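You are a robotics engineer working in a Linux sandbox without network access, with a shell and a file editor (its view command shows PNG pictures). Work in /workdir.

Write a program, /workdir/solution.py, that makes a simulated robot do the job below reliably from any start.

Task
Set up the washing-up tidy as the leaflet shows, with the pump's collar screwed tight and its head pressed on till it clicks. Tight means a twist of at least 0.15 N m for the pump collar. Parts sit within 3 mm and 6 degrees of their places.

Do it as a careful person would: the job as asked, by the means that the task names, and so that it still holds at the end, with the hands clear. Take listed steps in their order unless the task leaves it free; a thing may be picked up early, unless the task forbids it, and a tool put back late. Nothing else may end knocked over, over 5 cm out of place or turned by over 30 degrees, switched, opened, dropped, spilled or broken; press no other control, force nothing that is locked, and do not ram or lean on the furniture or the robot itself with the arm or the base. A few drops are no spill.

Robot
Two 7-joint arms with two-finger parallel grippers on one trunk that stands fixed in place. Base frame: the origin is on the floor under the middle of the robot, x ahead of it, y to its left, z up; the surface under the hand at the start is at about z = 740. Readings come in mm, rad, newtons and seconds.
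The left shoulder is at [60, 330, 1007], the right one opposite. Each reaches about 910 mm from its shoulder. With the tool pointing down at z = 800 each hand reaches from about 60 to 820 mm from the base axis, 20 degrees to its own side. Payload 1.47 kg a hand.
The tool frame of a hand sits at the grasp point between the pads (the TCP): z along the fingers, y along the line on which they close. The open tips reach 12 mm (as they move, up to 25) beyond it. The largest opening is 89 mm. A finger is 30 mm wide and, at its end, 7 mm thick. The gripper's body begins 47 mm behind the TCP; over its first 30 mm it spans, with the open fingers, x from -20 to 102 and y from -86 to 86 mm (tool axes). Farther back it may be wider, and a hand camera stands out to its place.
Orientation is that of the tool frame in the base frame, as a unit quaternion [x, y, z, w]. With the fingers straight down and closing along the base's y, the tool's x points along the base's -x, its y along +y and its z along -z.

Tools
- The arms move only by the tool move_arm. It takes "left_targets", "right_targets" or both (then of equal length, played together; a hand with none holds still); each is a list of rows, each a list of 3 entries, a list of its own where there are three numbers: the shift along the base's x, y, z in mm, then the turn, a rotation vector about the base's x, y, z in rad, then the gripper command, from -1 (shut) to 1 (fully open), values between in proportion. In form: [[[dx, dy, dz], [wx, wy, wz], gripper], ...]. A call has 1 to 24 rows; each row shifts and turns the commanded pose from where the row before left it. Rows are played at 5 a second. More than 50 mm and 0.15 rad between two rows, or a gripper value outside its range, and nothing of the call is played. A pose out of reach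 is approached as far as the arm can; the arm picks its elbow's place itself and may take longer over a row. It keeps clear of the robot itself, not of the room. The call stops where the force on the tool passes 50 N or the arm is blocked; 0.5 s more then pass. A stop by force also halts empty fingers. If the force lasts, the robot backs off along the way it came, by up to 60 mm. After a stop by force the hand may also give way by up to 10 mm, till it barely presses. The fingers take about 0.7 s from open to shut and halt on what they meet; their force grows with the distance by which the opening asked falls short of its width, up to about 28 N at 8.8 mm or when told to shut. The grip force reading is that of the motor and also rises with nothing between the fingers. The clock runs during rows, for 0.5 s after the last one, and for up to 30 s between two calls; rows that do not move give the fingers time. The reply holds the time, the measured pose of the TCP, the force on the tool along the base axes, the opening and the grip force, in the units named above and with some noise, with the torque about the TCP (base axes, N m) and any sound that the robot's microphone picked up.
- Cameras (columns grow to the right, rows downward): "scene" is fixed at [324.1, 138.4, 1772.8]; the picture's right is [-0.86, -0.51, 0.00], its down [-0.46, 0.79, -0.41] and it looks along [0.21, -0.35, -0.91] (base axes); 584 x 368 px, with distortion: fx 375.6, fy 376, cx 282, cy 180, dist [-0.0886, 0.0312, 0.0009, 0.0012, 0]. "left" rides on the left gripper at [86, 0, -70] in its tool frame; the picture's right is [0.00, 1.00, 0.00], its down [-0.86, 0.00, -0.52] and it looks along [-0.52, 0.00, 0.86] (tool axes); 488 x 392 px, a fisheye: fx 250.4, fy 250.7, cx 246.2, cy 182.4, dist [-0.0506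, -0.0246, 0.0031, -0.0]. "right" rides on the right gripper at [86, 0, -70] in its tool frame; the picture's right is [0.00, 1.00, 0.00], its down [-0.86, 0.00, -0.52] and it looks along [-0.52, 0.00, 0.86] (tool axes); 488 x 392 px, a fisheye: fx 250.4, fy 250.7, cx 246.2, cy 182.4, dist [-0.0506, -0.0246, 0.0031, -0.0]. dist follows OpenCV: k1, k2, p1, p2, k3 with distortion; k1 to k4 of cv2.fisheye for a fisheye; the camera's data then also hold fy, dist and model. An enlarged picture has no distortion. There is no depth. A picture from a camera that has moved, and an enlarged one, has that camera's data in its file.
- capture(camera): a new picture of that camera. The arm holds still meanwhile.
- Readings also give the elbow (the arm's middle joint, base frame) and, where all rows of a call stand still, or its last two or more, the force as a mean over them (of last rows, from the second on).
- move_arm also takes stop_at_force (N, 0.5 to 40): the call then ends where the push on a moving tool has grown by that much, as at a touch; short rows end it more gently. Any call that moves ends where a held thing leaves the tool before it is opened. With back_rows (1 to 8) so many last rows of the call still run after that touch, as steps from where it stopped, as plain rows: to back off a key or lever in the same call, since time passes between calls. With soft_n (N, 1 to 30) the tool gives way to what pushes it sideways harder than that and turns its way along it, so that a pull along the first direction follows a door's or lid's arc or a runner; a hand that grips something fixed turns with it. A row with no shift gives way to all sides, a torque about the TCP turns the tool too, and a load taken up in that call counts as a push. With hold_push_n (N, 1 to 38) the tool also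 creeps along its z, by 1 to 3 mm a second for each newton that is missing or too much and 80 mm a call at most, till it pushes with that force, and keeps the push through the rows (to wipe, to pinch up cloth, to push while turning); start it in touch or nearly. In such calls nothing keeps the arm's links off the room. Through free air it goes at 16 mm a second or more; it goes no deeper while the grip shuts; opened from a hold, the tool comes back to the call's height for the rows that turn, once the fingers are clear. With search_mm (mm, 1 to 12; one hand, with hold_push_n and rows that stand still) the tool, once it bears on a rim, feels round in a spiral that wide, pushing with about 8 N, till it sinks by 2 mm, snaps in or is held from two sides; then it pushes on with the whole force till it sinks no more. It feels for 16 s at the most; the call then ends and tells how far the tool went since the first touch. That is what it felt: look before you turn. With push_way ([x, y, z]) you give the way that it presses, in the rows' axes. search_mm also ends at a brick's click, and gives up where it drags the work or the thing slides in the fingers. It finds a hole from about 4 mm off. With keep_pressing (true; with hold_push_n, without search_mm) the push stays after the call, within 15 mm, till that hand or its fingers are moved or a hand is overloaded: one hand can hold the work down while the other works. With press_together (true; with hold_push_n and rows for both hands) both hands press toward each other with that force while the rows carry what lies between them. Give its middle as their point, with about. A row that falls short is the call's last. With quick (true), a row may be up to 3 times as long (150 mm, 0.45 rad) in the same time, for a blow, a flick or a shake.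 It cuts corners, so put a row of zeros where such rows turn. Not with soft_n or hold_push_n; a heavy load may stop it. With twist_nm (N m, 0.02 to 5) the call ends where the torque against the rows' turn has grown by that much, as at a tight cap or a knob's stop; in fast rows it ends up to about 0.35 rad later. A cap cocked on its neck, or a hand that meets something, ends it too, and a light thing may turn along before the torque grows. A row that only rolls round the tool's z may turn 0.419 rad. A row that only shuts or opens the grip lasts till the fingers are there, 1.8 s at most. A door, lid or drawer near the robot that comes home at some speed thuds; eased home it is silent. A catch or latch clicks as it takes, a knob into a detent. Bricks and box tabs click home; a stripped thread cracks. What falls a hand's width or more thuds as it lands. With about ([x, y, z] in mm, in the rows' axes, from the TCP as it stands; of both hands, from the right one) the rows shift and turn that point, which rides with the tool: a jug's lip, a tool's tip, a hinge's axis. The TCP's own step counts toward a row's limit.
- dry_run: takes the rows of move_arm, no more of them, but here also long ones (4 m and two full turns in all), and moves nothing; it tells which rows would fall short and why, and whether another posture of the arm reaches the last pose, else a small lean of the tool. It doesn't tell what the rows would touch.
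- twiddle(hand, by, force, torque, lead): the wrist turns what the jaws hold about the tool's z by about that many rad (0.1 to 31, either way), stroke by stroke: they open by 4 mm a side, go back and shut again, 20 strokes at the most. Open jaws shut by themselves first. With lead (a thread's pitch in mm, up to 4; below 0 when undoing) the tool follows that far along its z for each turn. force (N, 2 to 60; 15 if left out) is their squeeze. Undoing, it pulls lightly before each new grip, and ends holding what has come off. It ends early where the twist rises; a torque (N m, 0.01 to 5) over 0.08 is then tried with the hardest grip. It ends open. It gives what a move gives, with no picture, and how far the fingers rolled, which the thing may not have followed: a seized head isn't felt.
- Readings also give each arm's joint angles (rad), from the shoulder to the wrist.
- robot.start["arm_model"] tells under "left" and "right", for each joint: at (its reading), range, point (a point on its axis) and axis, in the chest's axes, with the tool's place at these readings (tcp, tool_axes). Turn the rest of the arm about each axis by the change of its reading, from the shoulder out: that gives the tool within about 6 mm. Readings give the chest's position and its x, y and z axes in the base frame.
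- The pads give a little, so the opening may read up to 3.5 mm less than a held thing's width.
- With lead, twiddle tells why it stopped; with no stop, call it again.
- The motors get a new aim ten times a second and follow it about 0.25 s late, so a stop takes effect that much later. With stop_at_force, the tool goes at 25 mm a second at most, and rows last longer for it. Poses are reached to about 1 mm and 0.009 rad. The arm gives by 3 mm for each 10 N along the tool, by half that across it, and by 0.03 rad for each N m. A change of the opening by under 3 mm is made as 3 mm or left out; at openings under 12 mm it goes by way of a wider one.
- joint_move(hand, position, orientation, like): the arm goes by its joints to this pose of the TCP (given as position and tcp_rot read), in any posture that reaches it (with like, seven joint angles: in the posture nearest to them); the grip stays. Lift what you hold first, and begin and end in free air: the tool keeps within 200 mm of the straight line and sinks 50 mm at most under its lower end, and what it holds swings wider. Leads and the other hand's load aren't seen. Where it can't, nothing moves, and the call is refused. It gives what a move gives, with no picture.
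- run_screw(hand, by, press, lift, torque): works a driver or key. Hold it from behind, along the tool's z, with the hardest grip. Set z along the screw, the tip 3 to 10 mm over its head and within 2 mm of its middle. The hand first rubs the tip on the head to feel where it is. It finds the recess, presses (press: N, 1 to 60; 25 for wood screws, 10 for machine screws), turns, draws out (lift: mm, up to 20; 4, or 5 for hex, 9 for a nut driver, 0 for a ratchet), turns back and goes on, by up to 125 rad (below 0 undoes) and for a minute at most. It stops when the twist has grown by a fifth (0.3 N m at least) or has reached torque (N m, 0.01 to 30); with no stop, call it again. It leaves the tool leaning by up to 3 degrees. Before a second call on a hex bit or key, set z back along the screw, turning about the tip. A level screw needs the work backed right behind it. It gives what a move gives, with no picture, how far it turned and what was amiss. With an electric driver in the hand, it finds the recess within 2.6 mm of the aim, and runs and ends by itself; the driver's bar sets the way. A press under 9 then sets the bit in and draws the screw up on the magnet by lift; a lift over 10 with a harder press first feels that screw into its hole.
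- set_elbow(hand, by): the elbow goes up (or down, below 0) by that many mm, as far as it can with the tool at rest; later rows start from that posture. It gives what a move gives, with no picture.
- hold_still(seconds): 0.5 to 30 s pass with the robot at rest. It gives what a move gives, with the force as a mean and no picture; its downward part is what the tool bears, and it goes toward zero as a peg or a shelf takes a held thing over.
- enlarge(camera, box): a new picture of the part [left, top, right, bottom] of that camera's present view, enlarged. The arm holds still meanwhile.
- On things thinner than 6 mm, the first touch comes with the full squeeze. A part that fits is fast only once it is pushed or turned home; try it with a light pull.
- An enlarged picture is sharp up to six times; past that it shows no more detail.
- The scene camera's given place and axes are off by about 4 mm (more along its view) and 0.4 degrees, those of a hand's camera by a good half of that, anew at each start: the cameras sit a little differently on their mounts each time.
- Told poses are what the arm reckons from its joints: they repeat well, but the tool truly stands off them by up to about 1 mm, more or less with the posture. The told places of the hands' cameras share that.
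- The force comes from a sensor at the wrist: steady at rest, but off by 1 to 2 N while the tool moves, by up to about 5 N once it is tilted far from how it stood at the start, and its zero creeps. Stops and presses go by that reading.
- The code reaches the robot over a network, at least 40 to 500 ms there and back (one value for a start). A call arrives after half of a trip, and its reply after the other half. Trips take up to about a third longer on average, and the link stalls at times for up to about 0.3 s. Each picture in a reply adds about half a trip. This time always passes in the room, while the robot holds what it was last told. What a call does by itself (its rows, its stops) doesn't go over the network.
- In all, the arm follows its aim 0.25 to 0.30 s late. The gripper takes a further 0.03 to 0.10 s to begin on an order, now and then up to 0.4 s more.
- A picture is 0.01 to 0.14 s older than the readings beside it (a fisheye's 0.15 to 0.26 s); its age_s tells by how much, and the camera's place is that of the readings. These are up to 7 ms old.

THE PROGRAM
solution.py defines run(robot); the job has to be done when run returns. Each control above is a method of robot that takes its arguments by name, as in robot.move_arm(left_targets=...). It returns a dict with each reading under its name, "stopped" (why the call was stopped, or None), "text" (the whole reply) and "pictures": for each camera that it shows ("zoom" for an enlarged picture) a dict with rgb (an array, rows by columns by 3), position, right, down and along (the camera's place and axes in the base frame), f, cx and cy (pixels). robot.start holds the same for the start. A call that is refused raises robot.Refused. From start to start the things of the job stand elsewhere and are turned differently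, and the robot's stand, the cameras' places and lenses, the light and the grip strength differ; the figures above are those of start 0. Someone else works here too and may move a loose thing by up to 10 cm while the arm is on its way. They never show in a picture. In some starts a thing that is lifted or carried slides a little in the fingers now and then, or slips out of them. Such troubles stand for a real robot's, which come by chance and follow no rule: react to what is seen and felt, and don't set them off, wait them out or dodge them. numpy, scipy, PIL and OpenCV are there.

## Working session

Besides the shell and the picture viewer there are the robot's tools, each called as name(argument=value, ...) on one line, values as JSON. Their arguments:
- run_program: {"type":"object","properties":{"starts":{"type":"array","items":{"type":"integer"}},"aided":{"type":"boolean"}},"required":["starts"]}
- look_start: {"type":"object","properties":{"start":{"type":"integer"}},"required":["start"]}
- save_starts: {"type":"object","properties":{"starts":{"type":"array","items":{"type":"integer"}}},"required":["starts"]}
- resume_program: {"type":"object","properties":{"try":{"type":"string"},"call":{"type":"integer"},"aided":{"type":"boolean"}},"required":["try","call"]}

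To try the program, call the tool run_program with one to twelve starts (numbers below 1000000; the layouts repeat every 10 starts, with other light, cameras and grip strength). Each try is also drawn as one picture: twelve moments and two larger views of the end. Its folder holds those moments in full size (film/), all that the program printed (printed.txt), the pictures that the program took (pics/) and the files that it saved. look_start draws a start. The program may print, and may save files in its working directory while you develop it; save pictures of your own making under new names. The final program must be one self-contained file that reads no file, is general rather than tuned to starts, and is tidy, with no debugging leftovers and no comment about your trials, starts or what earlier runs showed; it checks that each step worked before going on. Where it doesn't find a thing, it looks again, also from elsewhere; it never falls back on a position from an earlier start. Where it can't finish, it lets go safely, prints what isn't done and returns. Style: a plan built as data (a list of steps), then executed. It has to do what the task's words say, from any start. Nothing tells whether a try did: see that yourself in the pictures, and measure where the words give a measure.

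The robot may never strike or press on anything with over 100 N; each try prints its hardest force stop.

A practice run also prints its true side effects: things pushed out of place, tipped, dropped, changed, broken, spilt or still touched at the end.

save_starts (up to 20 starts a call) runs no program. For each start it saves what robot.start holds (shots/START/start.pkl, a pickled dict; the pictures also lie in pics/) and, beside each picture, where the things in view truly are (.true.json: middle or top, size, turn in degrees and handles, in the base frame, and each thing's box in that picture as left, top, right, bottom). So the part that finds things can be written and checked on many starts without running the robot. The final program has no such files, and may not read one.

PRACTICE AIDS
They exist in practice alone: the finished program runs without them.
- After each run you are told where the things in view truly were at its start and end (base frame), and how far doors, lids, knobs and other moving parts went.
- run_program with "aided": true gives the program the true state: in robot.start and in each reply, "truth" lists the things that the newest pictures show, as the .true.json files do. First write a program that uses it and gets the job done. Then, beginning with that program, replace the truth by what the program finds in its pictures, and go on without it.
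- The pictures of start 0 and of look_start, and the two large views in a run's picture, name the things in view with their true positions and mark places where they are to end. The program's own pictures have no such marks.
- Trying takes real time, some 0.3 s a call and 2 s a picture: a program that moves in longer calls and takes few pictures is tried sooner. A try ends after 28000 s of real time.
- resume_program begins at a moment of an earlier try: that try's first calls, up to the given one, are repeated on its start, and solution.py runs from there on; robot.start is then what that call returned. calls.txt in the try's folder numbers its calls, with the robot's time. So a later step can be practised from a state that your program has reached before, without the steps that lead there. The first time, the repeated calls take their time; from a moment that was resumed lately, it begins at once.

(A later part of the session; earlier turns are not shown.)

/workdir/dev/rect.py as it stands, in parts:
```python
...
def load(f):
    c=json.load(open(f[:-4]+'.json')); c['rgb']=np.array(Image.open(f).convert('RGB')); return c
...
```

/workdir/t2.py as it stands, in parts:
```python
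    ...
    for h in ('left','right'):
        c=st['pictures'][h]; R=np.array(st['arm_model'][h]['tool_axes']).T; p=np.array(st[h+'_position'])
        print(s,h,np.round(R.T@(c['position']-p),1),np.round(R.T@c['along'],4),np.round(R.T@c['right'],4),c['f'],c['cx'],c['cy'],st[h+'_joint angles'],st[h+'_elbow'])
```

View /workdir/pics/m.png

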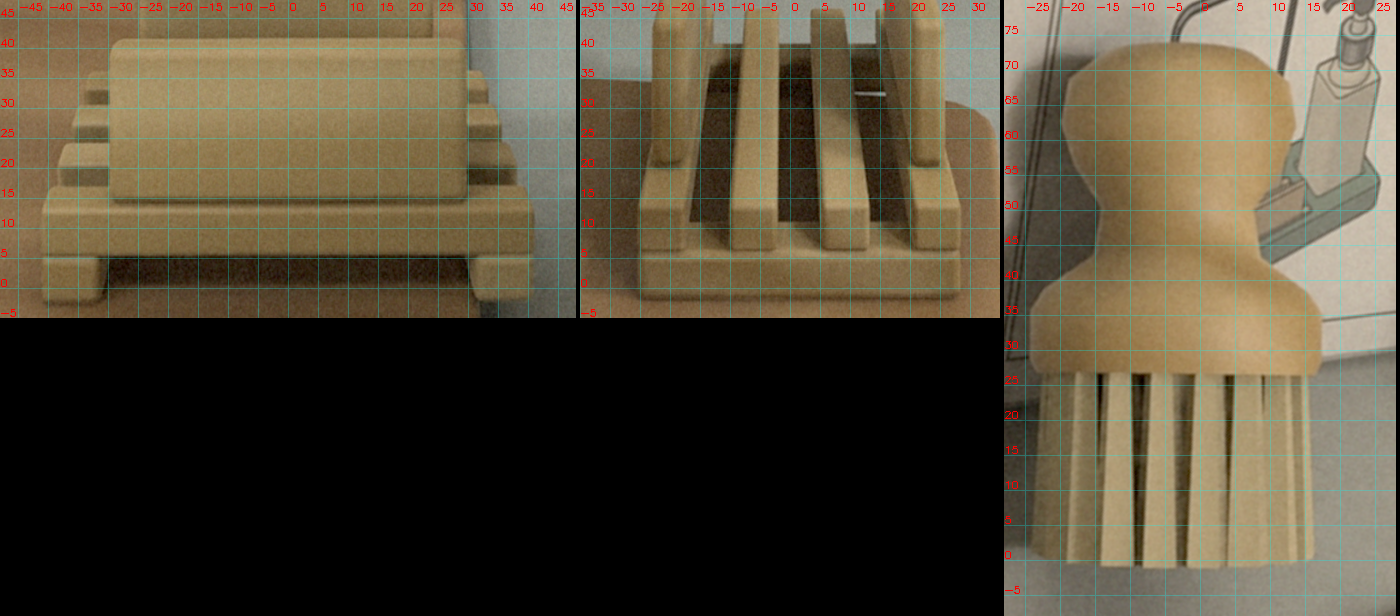

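```bash
cd /workdir; cat > src/a_geometry.py <<'EOF'
"""Sets up the washing-up tidy as its leaflet shows.

The parts are found and measured by fitting their shapes to the pictures of the hand cameras.
Grips and paths are chosen with a model of the arms and of the things on the bench.
Lengths are in mm and angles in rad; a pose is a 4 x 4 matrix.
"""
import itertools
from dataclasses import dataclass, field

import cv2
import numpy as np
from scipy.spatial import Delaunay, cKDTree
from scipy.spatial.transform import Rotation

X, Y, Z = np.eye(3)
DEG = np.pi / 180


# ---------------------------------------------------------------- poses

def unit(v):
    v = np.asarray(v, float)
    return v / np.maximum(np.linalg.norm(v, axis=-1, keepdims=True), 1e-9)


def rot(rotvec):
    return Rotation.from_rotvec(rotvec).as_matrix()


def rotvec_of(matrix):
    return Rotation.from_matrix(matrix).as_rotvec()


def pose_of(position=(0, 0, 0), axes=None):
    pose = np.eye(4)
    pose[:3, 3] = position
    if axes is not None:
        pose[:3, :3] = axes
    return pose


def turned(rotvec):
    return pose_of(axes=rot(rotvec))


def inv(pose):
    return np.linalg.inv(pose)


def carry(pose, points):
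    """Points given in the frame `pose`, in its parent frame."""
    return np.asarray(points) @ pose[:3, :3].T + pose[:3, 3]


def shifted(pose, shift):
    return pose_of(shift) @ pose


def twisted(pose, twist, pivot):
    """The pose turned by twist[3:] about `pivot` and shifted by twist[:3]."""
    return pose_of(pivot + twist[:3]) @ turned(twist[3:]) @ pose_of(-pivot) @ pose


def angle_between(a, b):
    return float(np.arccos(np.clip(unit(a) @ unit(b), -1, 1)))


def turn_onto(a, b):
    """The shortest rotation vector that turns direction a into direction b."""
    return unit(np.cross(a, b)) * angle_between(a, b)


def heading(direction):
    return float(np.arctan2(direction[1], direction[0]))


def wrapped(angle, period=2 * np.pi):
    return (angle + period / 2) % period - period / 2


# ---------------------------------------------------------------- meshes

class Mesh:
    """Triangles, with the edges that can show in a picture."""

    def __init__(self, *pieces):
        starts = np.cumsum([0] + [len(points) for points, _ in pieces])
        self.points = np.vstack([points for points, _ in pieces])
        faces = np.vstack([faces + start for (_, faces), start in zip(pieces, starts)])
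        _, first, same = np.unique(np.round(self.points, 3) + 0.0, axis=0, return_index=True, return_inverse=True)
        faces = first[same.ravel()][faces]
        corners = self.points[faces]
        normals = np.cross(corners[:, 1] - corners[:, 0], corners[:, 2] - corners[:, 0])
        areas = np.linalg.norm(normals, axis=1) / 2
        self.faces, self.normals, self.areas = faces[areas > 1e-6], unit(normals[areas > 1e-6]), areas[areas > 1e-6]
        sides = np.sort(self.faces[:, [0, 1, 1, 2, 2, 0]].reshape(-1, 2), axis=1)
        order = np.lexsort(sides.T)
        pairs = np.flatnonzero((sides[order[:-1]] == sides[order[1:]]).all(axis=1))
        self.edges = sides[order[pairs]]
        self.beside = np.stack([order[pairs], order[pairs + 1]], axis=1) // 3
        self.creased = (self.normals[self.beside[:, 0]] * self.normals[self.beside[:, 1]]).sum(axis=1) < np.cos(52 * DEG)
        self.middle = (self.points.min(axis=0) + self.points.max(axis=0)) / 2
        self.radius = np.linalg.norm(self.points - self.middle, axis=1).max()

    def scatter(self, count):
        """Points spread evenly over the surface, and the normals there."""
        chance = np.random.default_rng(0)
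        which = np.searchsorted(np.cumsum(self.areas) / self.areas.sum(), (np.arange(count) + 0.5) / count)
        shares = chance.dirichlet(np.ones(3), count)
        return np.einsum('nk,nkj->nj', shares, self.points[self.faces[which]]), self.normals[which]


def loft(rings, capped=(True, True)):
    """A skin over closed rings of equally many points, which run anticlockwise about the way it grows."""
    rings = np.array(rings, float)
    if capped[0]:
        rings = np.concatenate([np.broadcast_to(rings[0].mean(axis=0), rings[:1].shape), rings])
    if capped[1]:
        rings = np.concatenate([rings, np.broadcast_to(rings[-1].mean(axis=0), rings[:1].shape)])
    index = np.arange(rings.shape[0] * rings.shape[1]).reshape(rings.shape[:2])
    beside = np.roll(index, -1, axis=1)
    faces = np.stack([index[:-1], beside[:-1], beside[1:], index[:-1], beside[1:], index[1:]], axis=-1)
    return rings.reshape(-1, 3), faces.reshape(-1, 3)


def ring(half_x, half_y, corner, z, at=(0, 0), steps=4):
    """A rectangle with round corners; a circle where all three sizes agree."""
    angles = (np.arange(4)[:, None] + np.linspace(0, 1, steps + 1)) * np.pi / 2
    signs = np.array([[1, 1], [-1, 1], [-1, -1], [1, -1]])[:, None]
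    flat = signs * [half_x - corner, half_y - corner] + corner * np.stack([np.cos(angles), np.sin(angles)], axis=-1)
    return np.column_stack([flat.reshape(-1, 2) + at, np.full(4 * (steps + 1), z)])


def lathe(profile, steps=10):
    """A round body from (radius, height) pairs, listed from the bottom outward and up."""
    return loft([ring(r, r, r, z, steps=steps) for r, z in profile])


def block(low, high):
    (x, y, _), (half_x, half_y, _) = np.add(low, high) / 2, np.subtract(high, low) / 2
    return loft([ring(half_x, half_y, 0, z, (x, y), 1) for z in (low[2], high[2])])


def tube(path, radius):
    """A round bar along (x, z) points."""
    path = np.array([(x, 0, z) for x, z in path], float)
    legs = unit(np.diff(path, axis=0))
    ways = unit(np.vstack([legs[:1], legs[:-1] + legs[1:], legs[-1:]]))
    circle = ring(radius, radius, radius, 0)
    return loft([point + circle[:, :1] * np.cross(Y, way) + circle[:, 1:2] * Y for point, way in zip(path, ways)])


def plate(outline, holes):
    """A level face inside one ring, with holes."""
    def dense(loop):
        ends = np.roll(loop, -1, axis=0)
        return np.vstack([np.linspace(a, b, int(np.linalg.norm(b - a) // 12) + 1, endpoint=False) for a, b in zip(loop, ends)])
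    loops = [dense(loop) for loop in [outline] + holes]
    points = np.vstack(loops)
    owner = np.repeat(np.arange(len(loops)), [len(loop) for loop in loops])
    faces = Delaunay(points[:, :2]).simplices
    return points, faces[(owner[faces] != owner[faces[:, :1]]).any(axis=1) | (owner[faces[:, 0]] == 0)]
EOF
cat > dev/shapes.py <<'EOF'
def dense(loop):
    ends=np.roll(loop,-1,axis=0)
    return loop
def m_tray(hx=120,hy=52,cr=12,top=24,rnd=2.0,fx=-83,fy=0,fh=27.2,cx=0,cy=-14,chx=42.2,chy=28.2,dx=83,dy=-14,dr=28.2,h1=-25,h2=97,hy_=38,hr=3.6,ch=1.3,chz=2.0,floor=10,pc=1.5):
    outer=[ring(hx-i,hy-i,cr-i,z) for i,z in ((0,0),(0,top-rnd),(0.3*rnd,top-0.3*rnd),(rnd,top))]
    pk=[]
    for a,b,c,at,st,fl in ((fh,fh,pc,(fx,fy),2,floor),(chx,chy,pc,(cx,cy),2,floor),(dr,dr,dr,(dx,dy),10,floor),(hr,hr,hr,(h1,hy_),4,4),(hr,hr,hr,(h2,hy_),4,4)):
        pk.append([ring(a+i,b+i,c+i,z,at,st) for i,z in ((ch,top),(0,top-chz),(0,fl))])
    pts=np.vstack([outer[-1]]+[p[0] for p in pk]); owner=np.repeat(np.arange(6),[len(outer[-1])]+[len(p[0]) for p in pk])
    global _tf
    if '_tf' not in globals():
        f=Delaunay(pts[:,:2]).simplices; _tf=f[(owner[f]!=owner[f[:,:1]]).any(axis=1)|(owner[f[:,0]]==0)]
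    return [loft(outer,(True,False)),(pts,_tf)]+[loft(p,(False,True)) for p in pk]
def m_cradle(hx=41,hy=27,rw=10,rz=7,sz=15,sw=8,s1=7.67,wx=30,wt=5,wy=23,top=42):
    P=[block((s*hx if s<0 else hx-rw,-hy,0),(-hx+rw if s<0 else hx,hy,rz)) for s in (-1,1)]
    P+=[block((-hx+.01,y-sw/2,rz),(hx-.01,y+sw/2,sz)) for y in (-hy+sw/2,-s1,s1,hy-sw/2)]
    P+=[block((-wx,y-wt/2,sz),(wx,y+wt/2,top)) for y in (-wy,wy)]
    return P
def m_dish(r=27,ri=23.5,fl=4,top=26,a=1.0,b=1.0,c=1.0):
    return [lathe([(r-c,0),(r,c),(r,top-a),(r-a,top),(ri+b,top),(ri,top-b),(ri,fl)],12)]
def m_brush(r0=19.7,r1=19.7,z1=26,r2=20.5,r3=21,r4=20.3,r5=17,r6=11.5,r7=11,r8=15,r9=17,r10=16,r11=12,r12=6,z12=71.7,z11=70,z6=43,z5=39.5):
    return [lathe([(r0,0),(r1,z1),(r2,z1),(r3,30),(r4,35),(r5,z5),(r6,z6),(r7,49),(r8,56),(r9,62),(r10,67),(r11,z11),(r12,z12)])]
def m_flask(h=26,cr=6,zt=90,e=2,rs=22,r1=19.5,rn=13,zn=101,rt=14,top=120,ri=11,z1=96,c=1.):
    return [loft([ring(h-i,h-i,cr-i,z) for i,z in ((e,0),(0.3*e,0.3*e),(0,e),(0,zt-e),(0.3*e,zt-0.3*e),(e,zt))]),
            lathe([(rs,zt-.5),(r1,z1),(rn,zn),(rt,105),(rt,top-c),(rt-c,top),(ri,top),(ri,zt+.5)])]
def m_barrel(rt=2.75,z1=66,z2=73,rb=8,z3=104,z4=107,rf=13,ru=7,z5=121,z6=123,rs=3.75,top=139,c=0.8):
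    return [lathe([(rt,0),(rt,z1),(rb,z2),(rb,z3),(rf,z3),(rf,z4),(ru,z4),(ru,z5),(rs,z6),(rs,top-c),(rs-c,top)],8)]
def m_collar(r=17.8,top=18,rt=15.7,zc=16.5,rh=7.7,ri=14.5,zi=15):
    return [loft([ring(a,a,a,z,steps=10) for a,z in [(ri,0),(r,0),(r,zc),(rt,top),(rh,top),(rh,zi),(ri,zi),(ri,0)]],(False,False))]
def m_head(r0=11,r1=12,z1=20,r2=10,top=22,rs=3.2,zs=16,x1=37,zs1=15.3,x2=45.5,z2=10.5):
    return [lathe([(4,12),(4,0),(r0,0),(r1,z1),(r2,top)]),tube([(9,zs),(x1,zs1),(x2,z2)],rs)]
def m_rail(hx=61,r=3,top=136,cr=14):
    arc=[(hx-cr+cr*np.cos(a),top-cr+cr*np.sin(a)) for a in np.linspace(0,np.pi/2,6)]
    half=[(hx,0),(hx,top-cr-2)]+arc+[(hx-cr-2,top)]
    return [tube(half+[(-x,z) for x,z in half[::-1]],r)]
def m_board(hx=280,hy=135,cr=14,top=10,bx=-185,by=65,bh=14,bt=54,rx=10,ry=118,rhx=71,rhy=10,rt=54):
    return [loft([ring(hx,hy,cr,z) for z in (0,top)]),block((bx-bh,by-bh,top),(bx+bh,by+bh,bt)),block((rx-rhx,ry-rhy,top),(rx+rhx,ry+rhy,rt))]
def m_fingers(w=88.8,hx=16,pad=1.3,pl=6.3,dz=0,cr=4,back=13,bx=8,bz=8,pin=1.0,ptip=0.7):
    tip=12-42.04+np.sqrt(55**2-(35.465-(88.8-w)/2)**2)+dz
    P=[]
    for s in (1,-1):
        R=np.array([[1,0,0],[0,0,s],[0,-s,0.]])
        def slab(hx,z0,z1,c,y0,y1):
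            p,f=loft([ring(hx,(z1-z0)/2,c,y,(0,-s*(z0+z1)/2)) for y in (y0,y1)]); return p@R.T,f
        P+=[slab(hx,tip-44,tip,cr,w/2+pad,w/2+pl),slab(hx-pin,tip-39,tip-ptip,cr-pin,w/2,w/2+pad),slab(bx,tip-50,tip-bz,4,w/2+pl,w/2+back)]
    return P
EOF
cat > src/c_vision.py <<'EOF'


# ---------------------------------------------------------------- fitting shapes to pictures

class View:
    """An undistorted picture, its camera's pose and the edges in it."""

    def __init__(self, picture, hand, mount):
        self.hand = hand
        self.told = camera_pose(picture)
        self.pose = self.told @ mount
        self.f, self.centre = picture['f'], np.array([picture['cx'], picture['cy']])
        self.rgb = cv2.GaussianBlur(picture['rgb'].astype(np.float32), (0, 0), 1.1)
        self.size = np.array(self.rgb.shape[1::-1])
        slopes = [cv2.Scharr(self.rgb, cv2.CV_32F, dx, 1 - dx) / 32 for dx in (1, 0)]
        grey = [slope.mean(axis=2, keepdims=True) for slope in slopes]
        self.slopes = [mean + 1.6 * (slope - mean) for slope, mean in zip(slopes, grey)]
        self.grain = max(0.25, float(np.quantile(np.linalg.norm(self.slopes[0][::3, ::3], axis=2), 0.4)))
        self.hiding = []

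    def project(self, points):
        local = carry(inv(self.pose), points)
        depth = np.maximum(local[..., 2], 1.0)
        return local[..., :2] / depth[..., None] * self.f + self.centre, depth

    def scale(self, point):
        """Pixels to a mm at that point."""
        return self.f / float(self.project(point)[1])

    def inside(self, pixels, margin=3):
        return ((pixels >= margin) & (pixels < self.size - margin)).all(axis=-1)

    def hidden(self, points, things, slack=1.2):
        """Which points lie behind one of the (mesh, pose) pairs."""
        spots, depths = self.project(points)
        spots = spots.astype(np.float32)
        covered = np.zeros(len(points), bool)
        for mesh, pose in things if len(points) else ():
            eye = carry(inv(pose), self.pose[:3, 3])
            faces = mesh.faces[((eye - mesh.points[mesh.faces[:, 0]]) * mesh.normals).sum(axis=1) > 0]
            pixels, depth = self.project(carry(pose, mesh.points))
            corners, depth = pixels[faces].astype(np.float32), depth[faces]
            low, high = corners.min(axis=1), corners.max(axis=1)
            near = ((high >= spots.min(axis=0)) & (low <= spots.max(axis=0))).all(axis=1) & (depth.min(axis=1) > 1)
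            corners, depth, low, high = corners[near], depth[near], low[near], high[near]
            point, face = np.nonzero((spots[:, :1] >= low[:, 0]) & (spots[:, :1] <= high[:, 0])
                                     & (spots[:, 1:] >= low[:, 1]) & (spots[:, 1:] <= high[:, 1]))
            a = corners[face] - spots[point, None]
            b, c = np.roll(a, -1, axis=1), np.roll(a, -2, axis=1)
            shares = c[..., 0] * b[..., 1] - c[..., 1] * b[..., 0]
            within = (shares >= 0).all(axis=1) & (shares.sum(axis=1) > 1e-3)
            shares, point, face = shares[within], point[within], face[within]
            covered[point[shares.sum(axis=1) / (shares / depth[face]).sum(axis=1) < depths[point] - slack]] = True
        return covered

    def outline(self, mesh, pose, count, others=()):
        """Points on the edges of a mesh that show in this view, in the mesh's frame, and the edges' directions."""
        eye = carry(inv(pose), self.pose[:3, 3])
        facing = (unit(eye - mesh.points[mesh.faces[:, 0]]) * mesh.normals).sum(axis=1)[mesh.beside]
        rim = facing[:, 0] * facing[:, 1] < 0
        ends = mesh.points[mesh.edges[rim | (mesh.creased & (facing.min(axis=1) > 0))]]
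        ways = ends[:, 1] - ends[:, 0]
        lengths = np.linalg.norm(np.cross(ways, unit(ends[:, 0] - eye)), axis=1)
        run = np.cumsum(lengths)
        along = (np.arange(count) + 0.5) / count * run[-1]
        edge = np.searchsorted(run, along)
        points = ends[edge, 1] - ways[edge] * ((run[edge] - along) / lengths[edge])[:, None]
        placed = carry(pose, points)
        keep = ~self.hidden(placed, [(mesh, pose)])
        whole = keep.sum()
        keep &= self.inside(self.project(placed)[0])
        keep[keep] = ~self.hidden(placed[keep], list(others) + self.hiding)
        return points[keep], unit(ways[edge])[keep], keep.sum() / max(whole, 1)

    def across(self, points, ways):
        """The pixels of edge points and the directions across the edges there."""
        pixels = self.project(points)[0]
        along = unit(self.project(points + 0.1 * ways)[0] - pixels)
        return pixels, np.stack([-along[:, 1], along[:, 0]], axis=1)

    def edges_near(self, pixels, normals, reach, most=4):
        """The clearest edges within `reach` pixels along each normal: their offsets and how clear they are (0 to 1)."""
        step = max(0.7, reach / 30)
        offsets = np.arange(-np.ceil(reach / step) - 1, np.ceil(reach / step) + 2) * step
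        tangents = np.stack([normals[:, 1], -normals[:, 0]], axis=1)
        line = pixels[:, None] + offsets[:, None] * normals[:, None]
        sx, sy = (sum(cv2.remap(slope, (line + side * tangents[:, None]).astype(np.float32), None, cv2.INTER_LINEAR)
                      for side in (-2, 0, 2)) / 3 for slope in self.slopes)
        nx, ny = normals[:, 0, None, None], normals[:, 1, None, None]
        rise, skew = ((sx * nx + sy * ny) ** 2).sum(axis=2), ((sy * nx - sx * ny) ** 2).sum(axis=2)
        rise, clean = np.sqrt(rise), np.maximum(rise - 4 * skew, 0)
        before, here, after = rise[:, :-2], rise[:, 1:-1], rise[:, 2:]
        power = np.where((here > before) & (here >= after), clean[:, 1:-1], 0)
        found = offsets[1:-1] + step * np.clip(0.5 * (before - after) / np.minimum(before - 2 * here + after, -1e-6), -1, 1)
        best = np.argsort(-power, axis=1)[:, :most]
        power = np.take_along_axis(power, best, axis=1)
        return np.take_along_axis(found, best, axis=1), power / (power + (2.5 * self.grain) ** 2)


def camera_pose(picture):
    axes = np.column_stack([picture['right'], picture['down'], picture['along']])
    return pose_of(picture['position'], Rotation.from_matrix(axes).as_matrix())


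class Match:
    """The edge points of one thing in one view, each with the picture's edges that it may belong to."""

    def __init__(self, view, mesh, pose, reach, others, count):
        self.view = view
        self.points, ways, self.share = view.outline(mesh, pose, count, others)
        self.scale = view.scale(carry(pose, mesh.middle))
        if len(self.points):
            self.pixels, self.normals = view.across(carry(pose, self.points), ways @ pose[:3, :3].T)
            self.offsets, self.clearness = view.edges_near(self.pixels, self.normals, max(reach * self.scale, 4))

    def misses(self, pose, blur):
        """For each point: how far it lies from its likely edge (mm), its weight, and the pull of that edge in space."""
        placed = carry(pose, self.points)
        pixels, depth = self.view.project(placed)
        gaps = (self.offsets - ((pixels - self.pixels) * self.normals).sum(axis=1)[:, None]) / self.scale
        likely = self.clearness * np.exp(-0.5 * (gaps / max(blur, 0.8 / self.scale)) ** 2)
        total = (likely ** 2).sum(axis=1) + 1e-12
        slant = ((pixels - self.view.centre) * self.normals).sum(axis=1) / self.view.f
        pull = np.column_stack([self.normals, -slant]) * (self.view.f / depth / self.scale)[:, None]
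        return (likely ** 2 * gaps).sum(axis=1) / total, likely.max(axis=1), pull @ self.view.pose[:3, :3].T, placed
EOF
cat > dev/measure.py <<'EOF'
import sys, pickle, inspect
exec(open('src/a_geometry.py').read()); exec(open('src/c_vision.py').read()); exec(open('dev/shapes.py').read())
from PIL import Image
D,T=pickle.load(open('runs/008_start1/data.pkl','rb'))
CAM=pose_of([85.7,0,-70.25],np.column_stack([Y,unit([-.8559,0,-.5172]),unit([-.5172,0,.8559])]))
def overlay(v,mesh,pose,others=(),up=1):
    im=np.clip(v.raw.astype(float)*1.3,0,255).astype('u1').copy(); im=cv2.resize(im,None,fx=up,fy=up)
    p,w,_=v.outline(mesh,pose,900,others)
    for u in v.project(carry(pose,p))[0]: im[int(round((u[1]+.5)*up-.5)),int(round((u[0]+.5)*up-.5))]=(255,0,255)
    return im[::-1,::-1]
def mont(ims,cols,name):
    h,w=ims[0].shape[:2]; M=np.zeros((((len(ims)+cols-1)//cols)*h,cols*w,3),'u1')
    for k,i in enumerate(ims): M[k//cols*h:k//cols*h+h,k%cols*w:k%cols*w+w]=i
    Image.fromarray(M).save(name)
def mkview(d,mounts):
    v=View(d['pic'],d['hand'],mounts[d['hand']]); v.raw=d['pic']['rgb']; v.d=d; v.f0=v.f; v.c0=v.centre.copy()
    v.hiding=[(Mesh(*m_fingers(d['opening'],hx=19,pl=14,dz=3)),v.told@inv(CAM))]
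    return v
def joint(fn,pose,views,mounts,free,cal=False,pose_sig=(5,5,5,.1,.1,.1),sched=(4,2,1,.6,.4,.3,.3),nuis=0.4,others=(),fscale=False,init={},ssig=1.5):
    par={k:v.default for k,v in inspect.signature(fn).parameters.items()}; par.update(init); par0=dict(par)
    hands=['left','right']; off=np.zeros((len(views),3)); ex=np.zeros(3); pose0=pose.copy()
    for blur in sched:
        mesh=Mesh(*fn(**par)); tree=None
        dV=[(np.vstack([p for p,_ in fn(**{**par,k:par[k]+.01})])-mesh.points)/.01 for k in free]
        for v,o in zip(views,off): v.pose=shifted(v.told@mounts[v.hand],o); v.f=v.f0*(1+ex[0]); v.centre=v.c0+ex[1:]
        n=6+len(free)+12+3+3*len(views); H=np.zeros((n,n)); g=np.zeros(n); sc=[]
        a,b=mesh.points[mesh.edges[:,0]],mesh.points[mesh.edges[:,1]]
        for i,v in enumerate(views):
            m=Match(v,mesh,pose,3*blur,others,700)
            if not len(m.points): continue
            r,w,pull,P=m.misses(pose,blur); sc.append(w.mean())
            t=np.clip(np.einsum('pej,ej->pe',m.points[:,None]-a,b-a)/((b-a)**2).sum(1),0,1)
            e=np.linalg.norm(a+t[...,None]*(b-a)-m.points[:,None],axis=2).argmin(1); t=t[np.arange(len(e)),e][:,None]
            J=np.zeros((len(r),n)); J[:,:3]=pull; J[:,3:6]=np.cross(P-pose[:3,3],pull)
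            for k,d in enumerate(dV): J[:,6+k]=((((1-t)*d[mesh.edges[e,0]]+t*d[mesh.edges[e,1]])@pose[:3,:3].T)*pull).sum(1)
            k=6+len(free); R=v.pose[:3,:3]; h=k+6*hands.index(v.hand)
            J[:,h:h+3]=-pull@R; J[:,h+3:h+6]=-np.cross(P-v.pose[:3,3],pull)@R
            J[:,k+12]=((m.pixels-v.centre)*m.normals).sum(1)/m.scale; J[:,k+13:k+15]=m.normals/m.scale
            J[:,k+15+3*i:k+18+3*i]=-pull
            w=w/(blur**2*4)
            H+=J.T@(J*w[:,None]); g+=J.T@(w*r)
        c=1 if cal else 1e-5; fs=1 if fscale else 1e-5
        sig=np.r_[pose_sig,[ssig]*len(free),([4*c]*3+[.01*c]*3)*2,.02*fs,fs,fs,[nuis]*3*len(views)]
        cur=np.r_[pose[:3,3]-pose0[:3,3],rotvec_of(pose[:3,:3]@pose0[:3,:3].T),[par[k]-par0[k] for k in free],np.zeros(12),ex,off.ravel()]
        s=np.linalg.solve(H+np.diag(1/sig**2),g-cur/sig**2)*1.2
        pose=twisted(pose,s[:6],pose[:3,3]); k=6+len(free)
        for j,nm in enumerate(free): par[nm]+=s[6+j]
        for j,h in enumerate(hands): mounts[h]=mounts[h]@pose_of(s[k+6*j:k+6*j+3],rot(s[k+6*j+3:k+6*j+6]))
        ex+=s[k+12:k+15]; off+=s[k+15:].reshape(-1,3)
    print(fn.__name__,'pose',np.round(pose[:3,3],2),np.round(Rotation.from_matrix(pose[:3,:3]).as_euler('xyz',True),2),'score',np.round(sc,2))
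    print('  ',', '.join('%s=%.2f'%(k,par[k]) for k in free)); print('   off rms',np.round(np.sqrt((off**2).mean(0)),2),'ex',np.round(ex,4))
    if cal:
        for h in hands: print('  ',h,np.round(mounts[h][:3,3],2),np.round(rotvec_of(mounts[h][:3,:3])/DEG,3))
    return pose,par,Mesh(*fn(**par))
def allp(fn,but=()): return [k for k in inspect.signature(fn).parameters if k not in but]
EOF
cat > t4.py <<'EOF'
exec(open('dev/measure.py').read())
print(np.round(np.array([(inv(pose_of(*d['pose']))@camera_pose(d['pic']))[:3,3] for d in D]).mean(0),2),np.round(np.array([(inv(pose_of(*d['pose']))@camera_pose(d['pic']))[:3,3] for d in D]).std(0),2))
for fs in (True,False):
    mounts={h:np.eye(4) for h in ('left','right')}
    V=[mkview(d,mounts) for d in D if d['tag']=='tray']
    pose=pose_of([561,10,750],rot(-90*DEG*Z))
    pose,par,mesh=joint(m_tray,pose,V,mounts,[],cal=True,sched=(5,4,3,2,2,1.5,1,1),pose_sig=(2,2,2,1e-4,1e-4,.01))
    pose,par,mesh=joint(m_tray,pose,V,mounts,allp(m_tray,('top',)),cal=True,sched=(1,.8,.6,.5,.4,.4,.4,.3,.3,.3),pose_sig=(2,2,2,1e-4,1e-4,.01),fscale=fs)
pickle.dump(mounts,open('mounts.pkl','wb'))
mont([overlay(v,mesh,pose,up=2) for v in (V[0],V[2],V[6],V[9])],2,'pics/m.png')
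EOF
time python3 t4.py
```

```text
[ 8.612e+01  6.000e-02 -7.031e+01] [0.29 0.49 0.36]
m_tray pose [561.67   9.72 749.58] [ -0.    -0.   -90.31] score [0.65 0.58 0.66 0.63 0.62 0.62 0.72 0.61 0.7  0.64 0.69 0.68]
   
   off rms [0.36 0.42 0.17] ex [-0. -0. -0.]
   left [ 0.03 -1.56 -5.68] [-0.449  0.036  0.269]
   right [ 1.92 -0.07 -1.96] [-0.443 -0.354  0.232]
m_tray pose [561.05   9.66 749.11] [ -0.    -0.   -90.06] score [0.61 0.57 0.69 0.73 0.66 0.62 0.66 0.65 0.75 0.74 0.74 0.66]
   hx=119.64, hy=51.46, cr=9.72, rnd=1.50, fx=-82.16, fy=-0.18, fh=27.38, cx=-0.19, cy=-13.22, chx=42.19, chy=28.42, dx=82.05, dy=-13.21, dr=28.12, h1=-25.14, h2=95.10, hy_=36.74, hr=3.69, ch=0.70, chz=4.05, floor=7.57, pc=2.79
   off rms [0.31 0.39 0.23] ex [-0.0021 -1.3868 -0.9526]
   left [-0.39 -1.42 -2.98] [-0.157 -0.043 -0.019]
   right [-0.15  0.29  0.47] [-0.149 -0.144 -0.033]
m_tray pose [561.67   9.72 749.58] [ -0.    -0.   -90.31] score [0.65 0.58 0.66 0.63 0.62 0.62 0.72 0.61 0.7  0.64 0.69 0.68]
   
   off rms [0.36 0.42 0.17] ex [-0. -0. -0.]
   left [ 0.03 -1.56 -5.68] [-0.449  0.036  0.269]
   right [ 1.92 -0.07 -1.96] [-0.443 -0.354  0.232]
m_tray pose [561.12   9.79 749.23] [ -0.    -0.   -90.22] score [0.61 0.57 0.68 0.72 0.66 0.61 0.65 0.65 0.74 0.73 0.74 0.66]
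   hx=119.58, hy=51.44, cr=9.74, rnd=1.46, fx=-82.10, fy=-0.21, fh=27.32, cx=-0.15, cy=-13.21, chx=42.09, chy=28.38, dx=82.05, dy=-13.19, dr=28.05, h1=-25.07, h2=95.01, hy_=36.72, hr=3.64, ch=0.76, chz=4.95, floor=7.63, pc=2.83
   off rms [0.35 0.41 0.28] ex [ 0. -0. -0.]
   left [ 0.19 -1.23 -3.61] [-0.287  0.025  0.077]
   right [ 0.58  0.35 -0.13] [-0.28  -0.096  0.067]
real	0m23.927s
user	0m42.175s
sys	0m1.389s
```

View /workdir/pics/m.png

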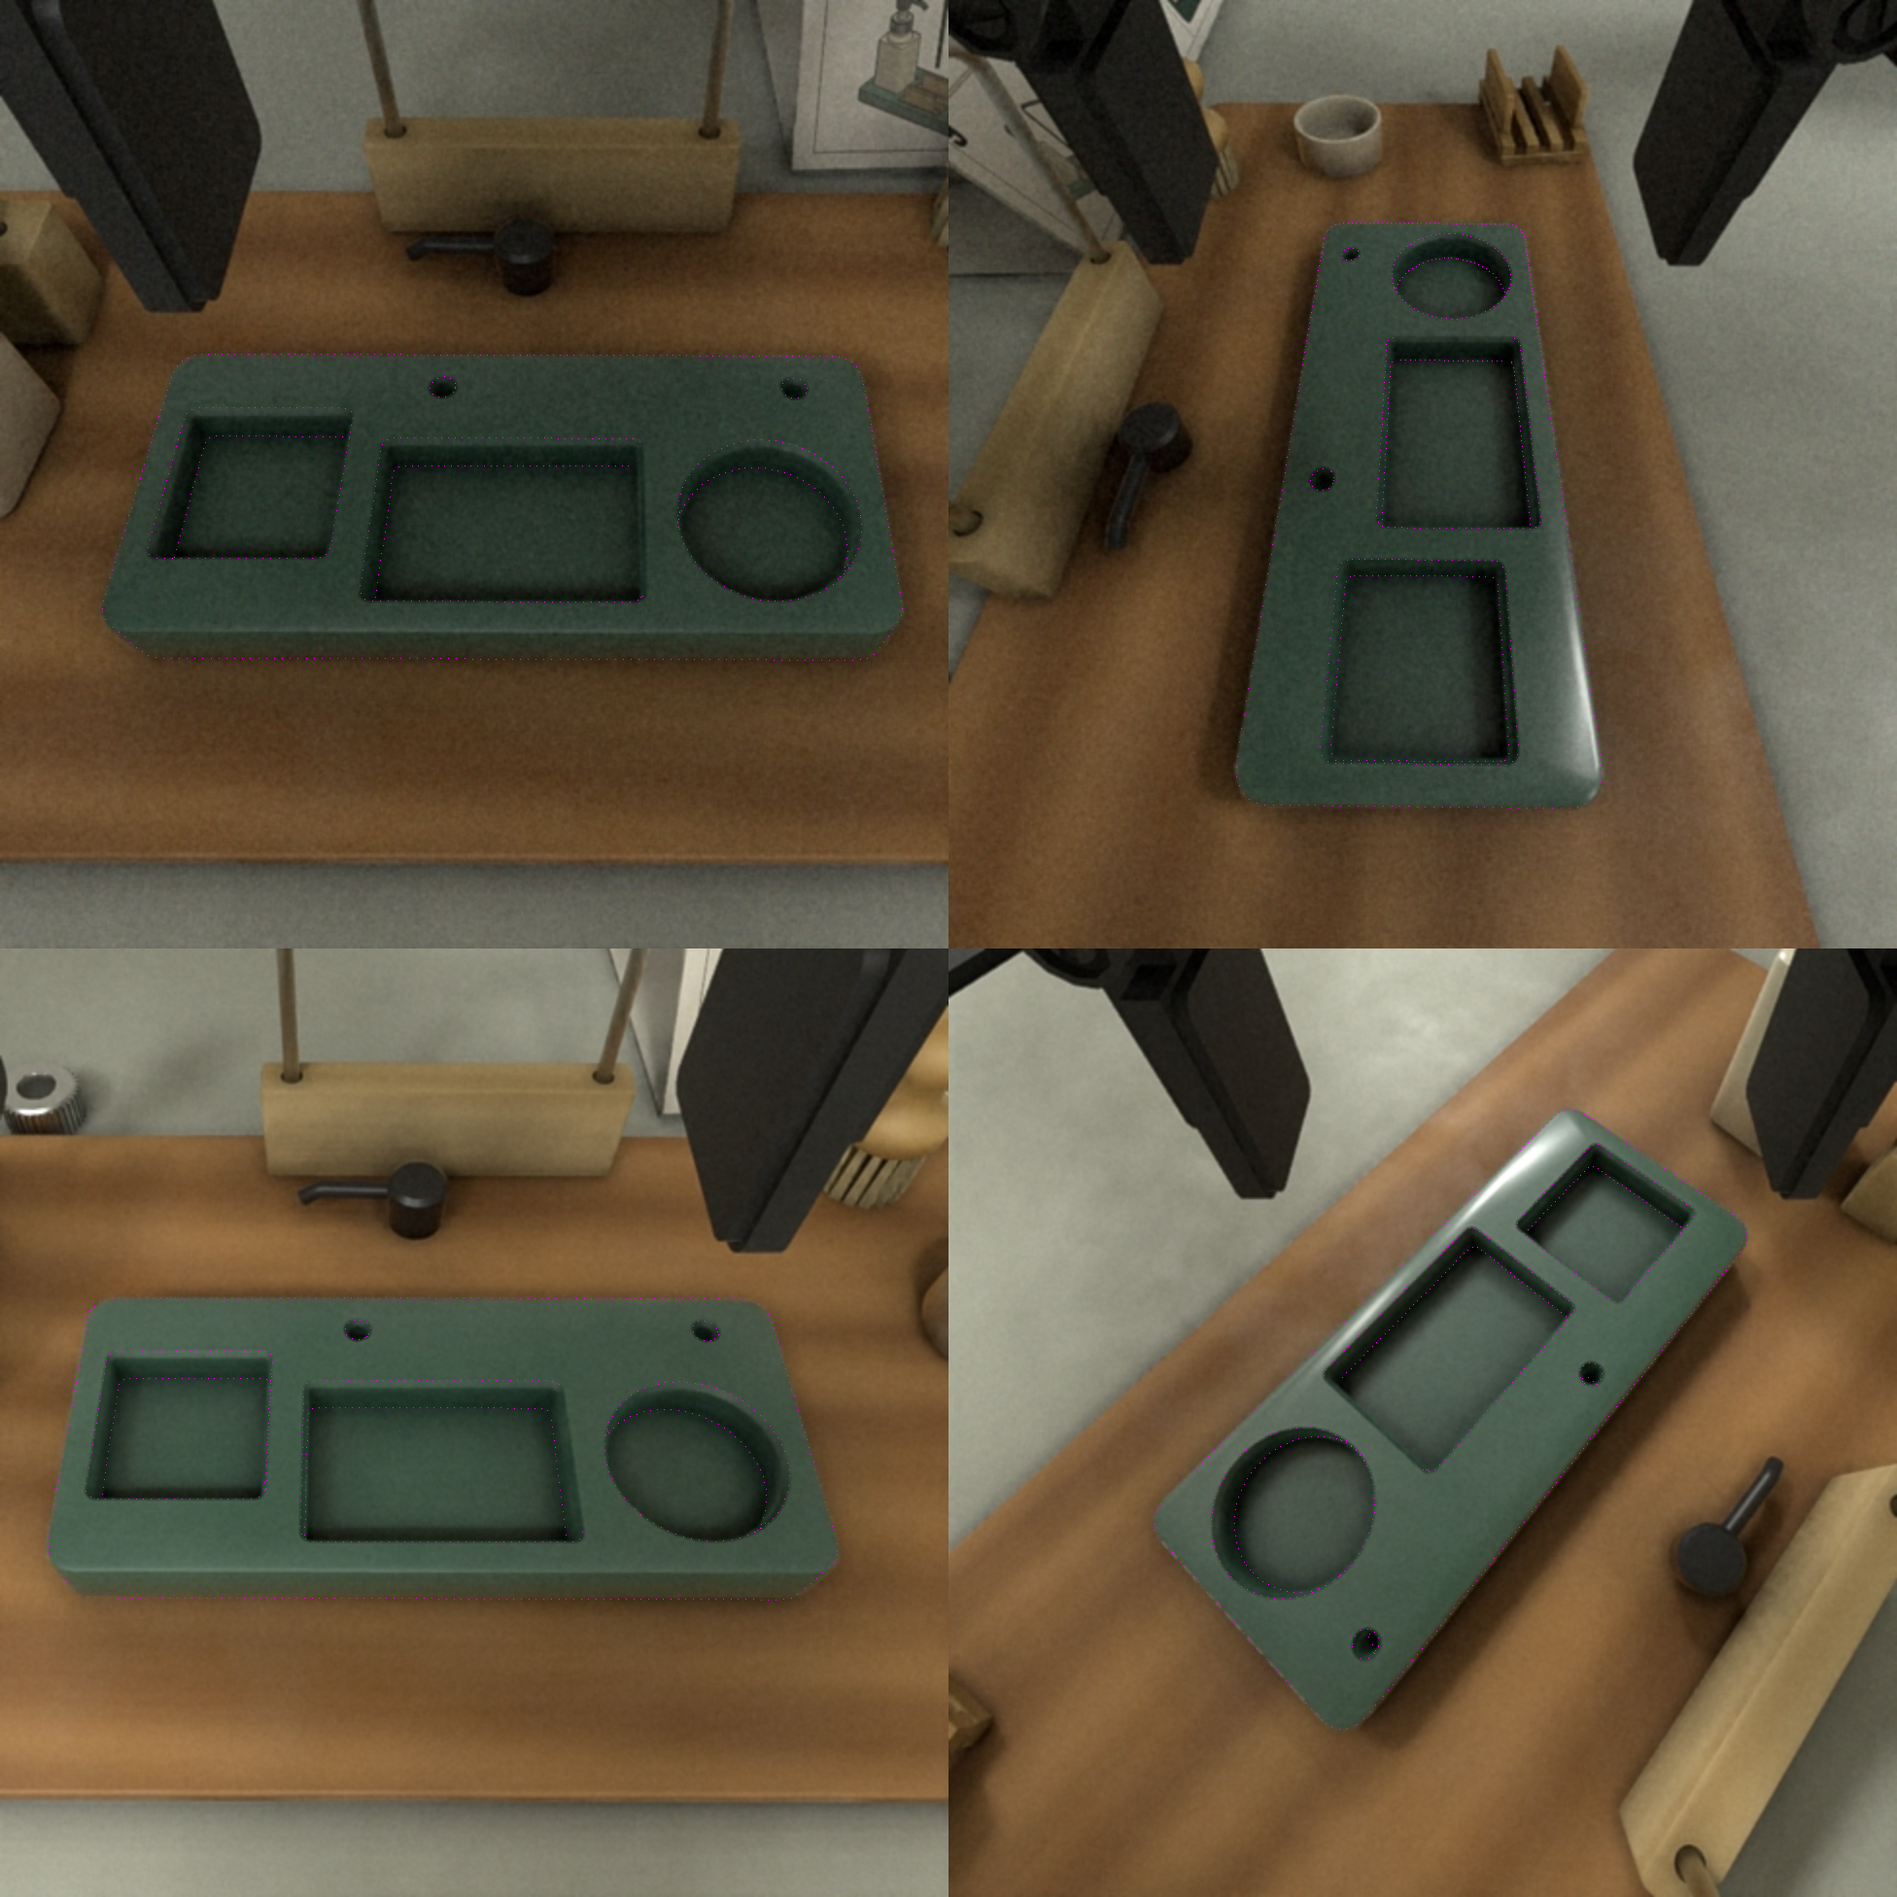

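```bash
cd /workdir; cat > t5.py <<'EOF'
exec(open('dev/measure.py').read())
mounts=pickle.load(open('mounts.pkl','rb'))
FL=(1e-4,1e-4)
fl=(Mesh(*m_flask()),pose_of([585,205,750],rot(-5*DEG*Z))); bd=(Mesh(*m_board()),pose_of([586,10,740],rot(-90*DEG*Z))); ba=(Mesh(*m_barrel()),pose_of([651,195,754]))
ims=[]
for name,fn,p,yaw,fix,oth,tl in (('sponge cradle',m_cradle,[492,-235,750],97,(),(),0),('brush dish',m_dish,[616,-205,750],0,(),(),0),('palm brush',m_brush,[698,-176,750],0,(),(),0),
   ('square flask',m_flask,[585,205,750],-5,(),(),0),('pump barrel',m_barrel,[651,195,754],0,('top',),(fl,bd),1),('pump collar',m_collar,[742,175,740],0,('top',),(ba,bd),0),('pump head',m_head,[672,11.5,750],88,('top',),(),0),('cloth rail',m_rail,[704,0,754],-90,('top',),(bd,),1)):
    V=[mkview(d,mounts) for d in D if d['tag']==name]
    pose=pose_of(p,rot(yaw*DEG*Z)); sg=(2,2,.5)+((.03,.03) if tl else FL)+(.03,)
    pose,par,mesh=joint(fn,pose,V,mounts,[],sched=(2,1.5,1,1,.7),pose_sig=sg,others=oth)
    pose,par,mesh=joint(fn,pose,V,mounts,allp(fn,fix),sched=(1,.8,.6,.5,.4,.3,.3,.25,.25),pose_sig=sg,others=oth,ssig=1.0)
    ims+=[overlay(v,mesh,pose,oth) for v in V[:2]]
V=[mkview(d,mounts) for d in D if d['tag'] in('cloth rail','pump barrel','square flask','sponge cradle','tray')]
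pose,par,mesh=joint(m_board,bd[1],V,mounts,allp(m_board,('top','hx','hy')),sched=(2,1.5,1,.8,.6,.5),pose_sig=(1,1,.3,*FL,.003),others=(fl,),ssig=3)
mont(ims,4,'pics/m.png')
EOF
time python3 t5.py
```

```text
m_cradle pose [ 491.76 -234.92  749.88] [-0.  -0.  97.3] score [0.67 0.7  0.71 0.79]
   
   off rms [0.46 0.23 0.05] ex [-0. -0.  0.]
m_cradle pose [ 491.47 -234.66  749.74] [-0.   -0.   97.25] score [0.57 0.56 0.59 0.66]
   hx=40.81, hy=26.88, rw=9.56, rz=8.03, sz=15.37, sw=7.72, s1=7.66, wx=29.82, wt=5.42, wy=23.00, top=41.08
   off rms [0.48 0.17 0.08] ex [-0.  0.  0.]
m_dish pose [ 616.   -204.86  749.64] [-0.   -0.    0.42] score [0.89 0.81 0.82]
   
   off rms [0.28 0.08 0.28] ex [-0. -0.  0.]
m_dish pose [ 616.09 -204.9   749.56] [ 0.   -0.   -0.07] score [0.88 0.9  0.89]
   r=26.82, ri=23.62, fl=5.23, top=25.87, a=0.44, b=1.59, c=1.66
   off rms [0.29 0.03 0.3 ] ex [-0. -0.  0.]
m_brush pose [ 697.37 -175.2   751.05] [ 0.    0.   -0.04] score [0.65 0.67 0.67]
   
   off rms [0.15 0.11 0.25] ex [0. 0. 0.]
m_brush pose [ 697.36 -175.26  751.03] [ 0.   -0.    0.53] score [0.6  0.56 0.58]
   r0=20.17, r1=19.58, z1=26.39, r2=20.66, r3=21.10, r4=20.81, r5=17.27, r6=11.05, r7=10.59, r8=15.32, r9=17.02, r10=16.18, r11=12.28, r12=6.00, z12=71.70, z11=70.43, z6=41.66, z5=39.69
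   off rms [0.17 0.14 0.06] ex [0. 0. 0.]
m_flask pose [585.61 204.97 749.36] [ 0.   -0.   -4.81] score [0.71 0.67 0.69]
   
   off rms [0.48 0.47 0.29] ex [-0.  0.  0.]
m_flask pose [585.05 204.85 750.07] [ 0.   -0.   -5.19] score [0.72 0.75 0.73]
   h=26.07, cr=7.17, zt=90.81, e=2.61, rs=21.68, r1=19.08, rn=12.05, zn=100.78, rt=13.31, top=118.71, ri=10.79, z1=96.18, c=0.44
   off rms [0.61 0.28 0.4 ] ex [-0.  0.  0.]
m_barrel pose [651.15 195.1  754.16] [ 0.25  0.01 -0.62] score [0.73 0.76 0.71]
   
   off rms [0.04 0.02 0.09] ex [-0.  0.  0.]
m_barrel pose [651.06 194.75 753.95] [-0.02 -0.03 -0.32] score [0.77 0.73 0.69]
   rt=2.86, z1=65.47, z2=73.61, rb=8.37, z3=105.04, z4=107.52, rf=12.98, ru=7.45, z5=120.61, z6=123.05, rs=3.97, c=1.15
   off rms [0.01 0.06 0.09] ex [-0.  0.  0.]
m_collar pose [742.52 174.46 739.73] [ 0.    0.   -0.19] score [0.67 0.69 0.64]
   
   off rms [0.56 0.24 0.38] ex [-0.  0. -0.]
m_collar pose [742.23 174.41 739.49] [-0.    0.    0.02] score [0.66 0.4  0.69]
   r=16.90, rt=15.70, zc=17.38, rh=8.61, ri=15.00, zi=15.16
   off rms [0.29 0.41 0.09] ex [-0.  0. -0.]
m_head pose [671.04  10.78 749.55] [-0.   -0.   86.98] score [0.91 0.89 0.93]
   
   off rms [0.18 0.44 0.32] ex [-0. -0. -0.]
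m_head pose [670.75  10.85 749.72] [ 0.   -0.   87.84] score [0.84 0.86 0.84]
   r0=10.76, r1=11.95, z1=19.40, r2=10.01, rs=3.28, zs=16.08, x1=37.77, zs1=16.05, x2=45.14, z2=11.03
   off rms [0.21 0.5  0.32] ex [ 0. -0. -0.]
m_rail pose [ 7.0754e+02 -3.8000e-01  7.5189e+02] [ 4.400e-01  8.000e-02 -9.028e+01] score [0.88 0.88 0.81]
   
   off rms [0.82 0.61 0.83] ex [-0. -0. -0.]
m_rail pose [ 7.0462e+02 -4.3000e-01  7.5249e+02] [ 9.000e-02  1.000e-01 -9.014e+01] score [0.87 0.84 0.68]
   hx=60.15, r=2.88, cr=13.79
   off rms [0.42 0.29 0.33] ex [-0. -0.  0.]
m_board pose [586.3    9.88 738.66] [ -0.    -0.   -90.17] score [0.52 0.62 0.68 0.74 0.49 0.53 0.57 0.61 0.65 0.59 0.57 0.69 0.72 0.82
 0.58 0.56 0.96 0.59 0.77 0.62 0.75 0.65 0.74 0.81 0.85]
   cr=15.16, bx=-185.09, by=65.01, bh=15.26, bt=54.33, rx=10.07, ry=119.52, rhx=71.86, rhy=8.85, rt=52.86
   off rms [0.45 0.26 0.51] ex [-0. -0.  0.]
real	0m17.175s
user	0m19.693s
sys	0m0.481s
```

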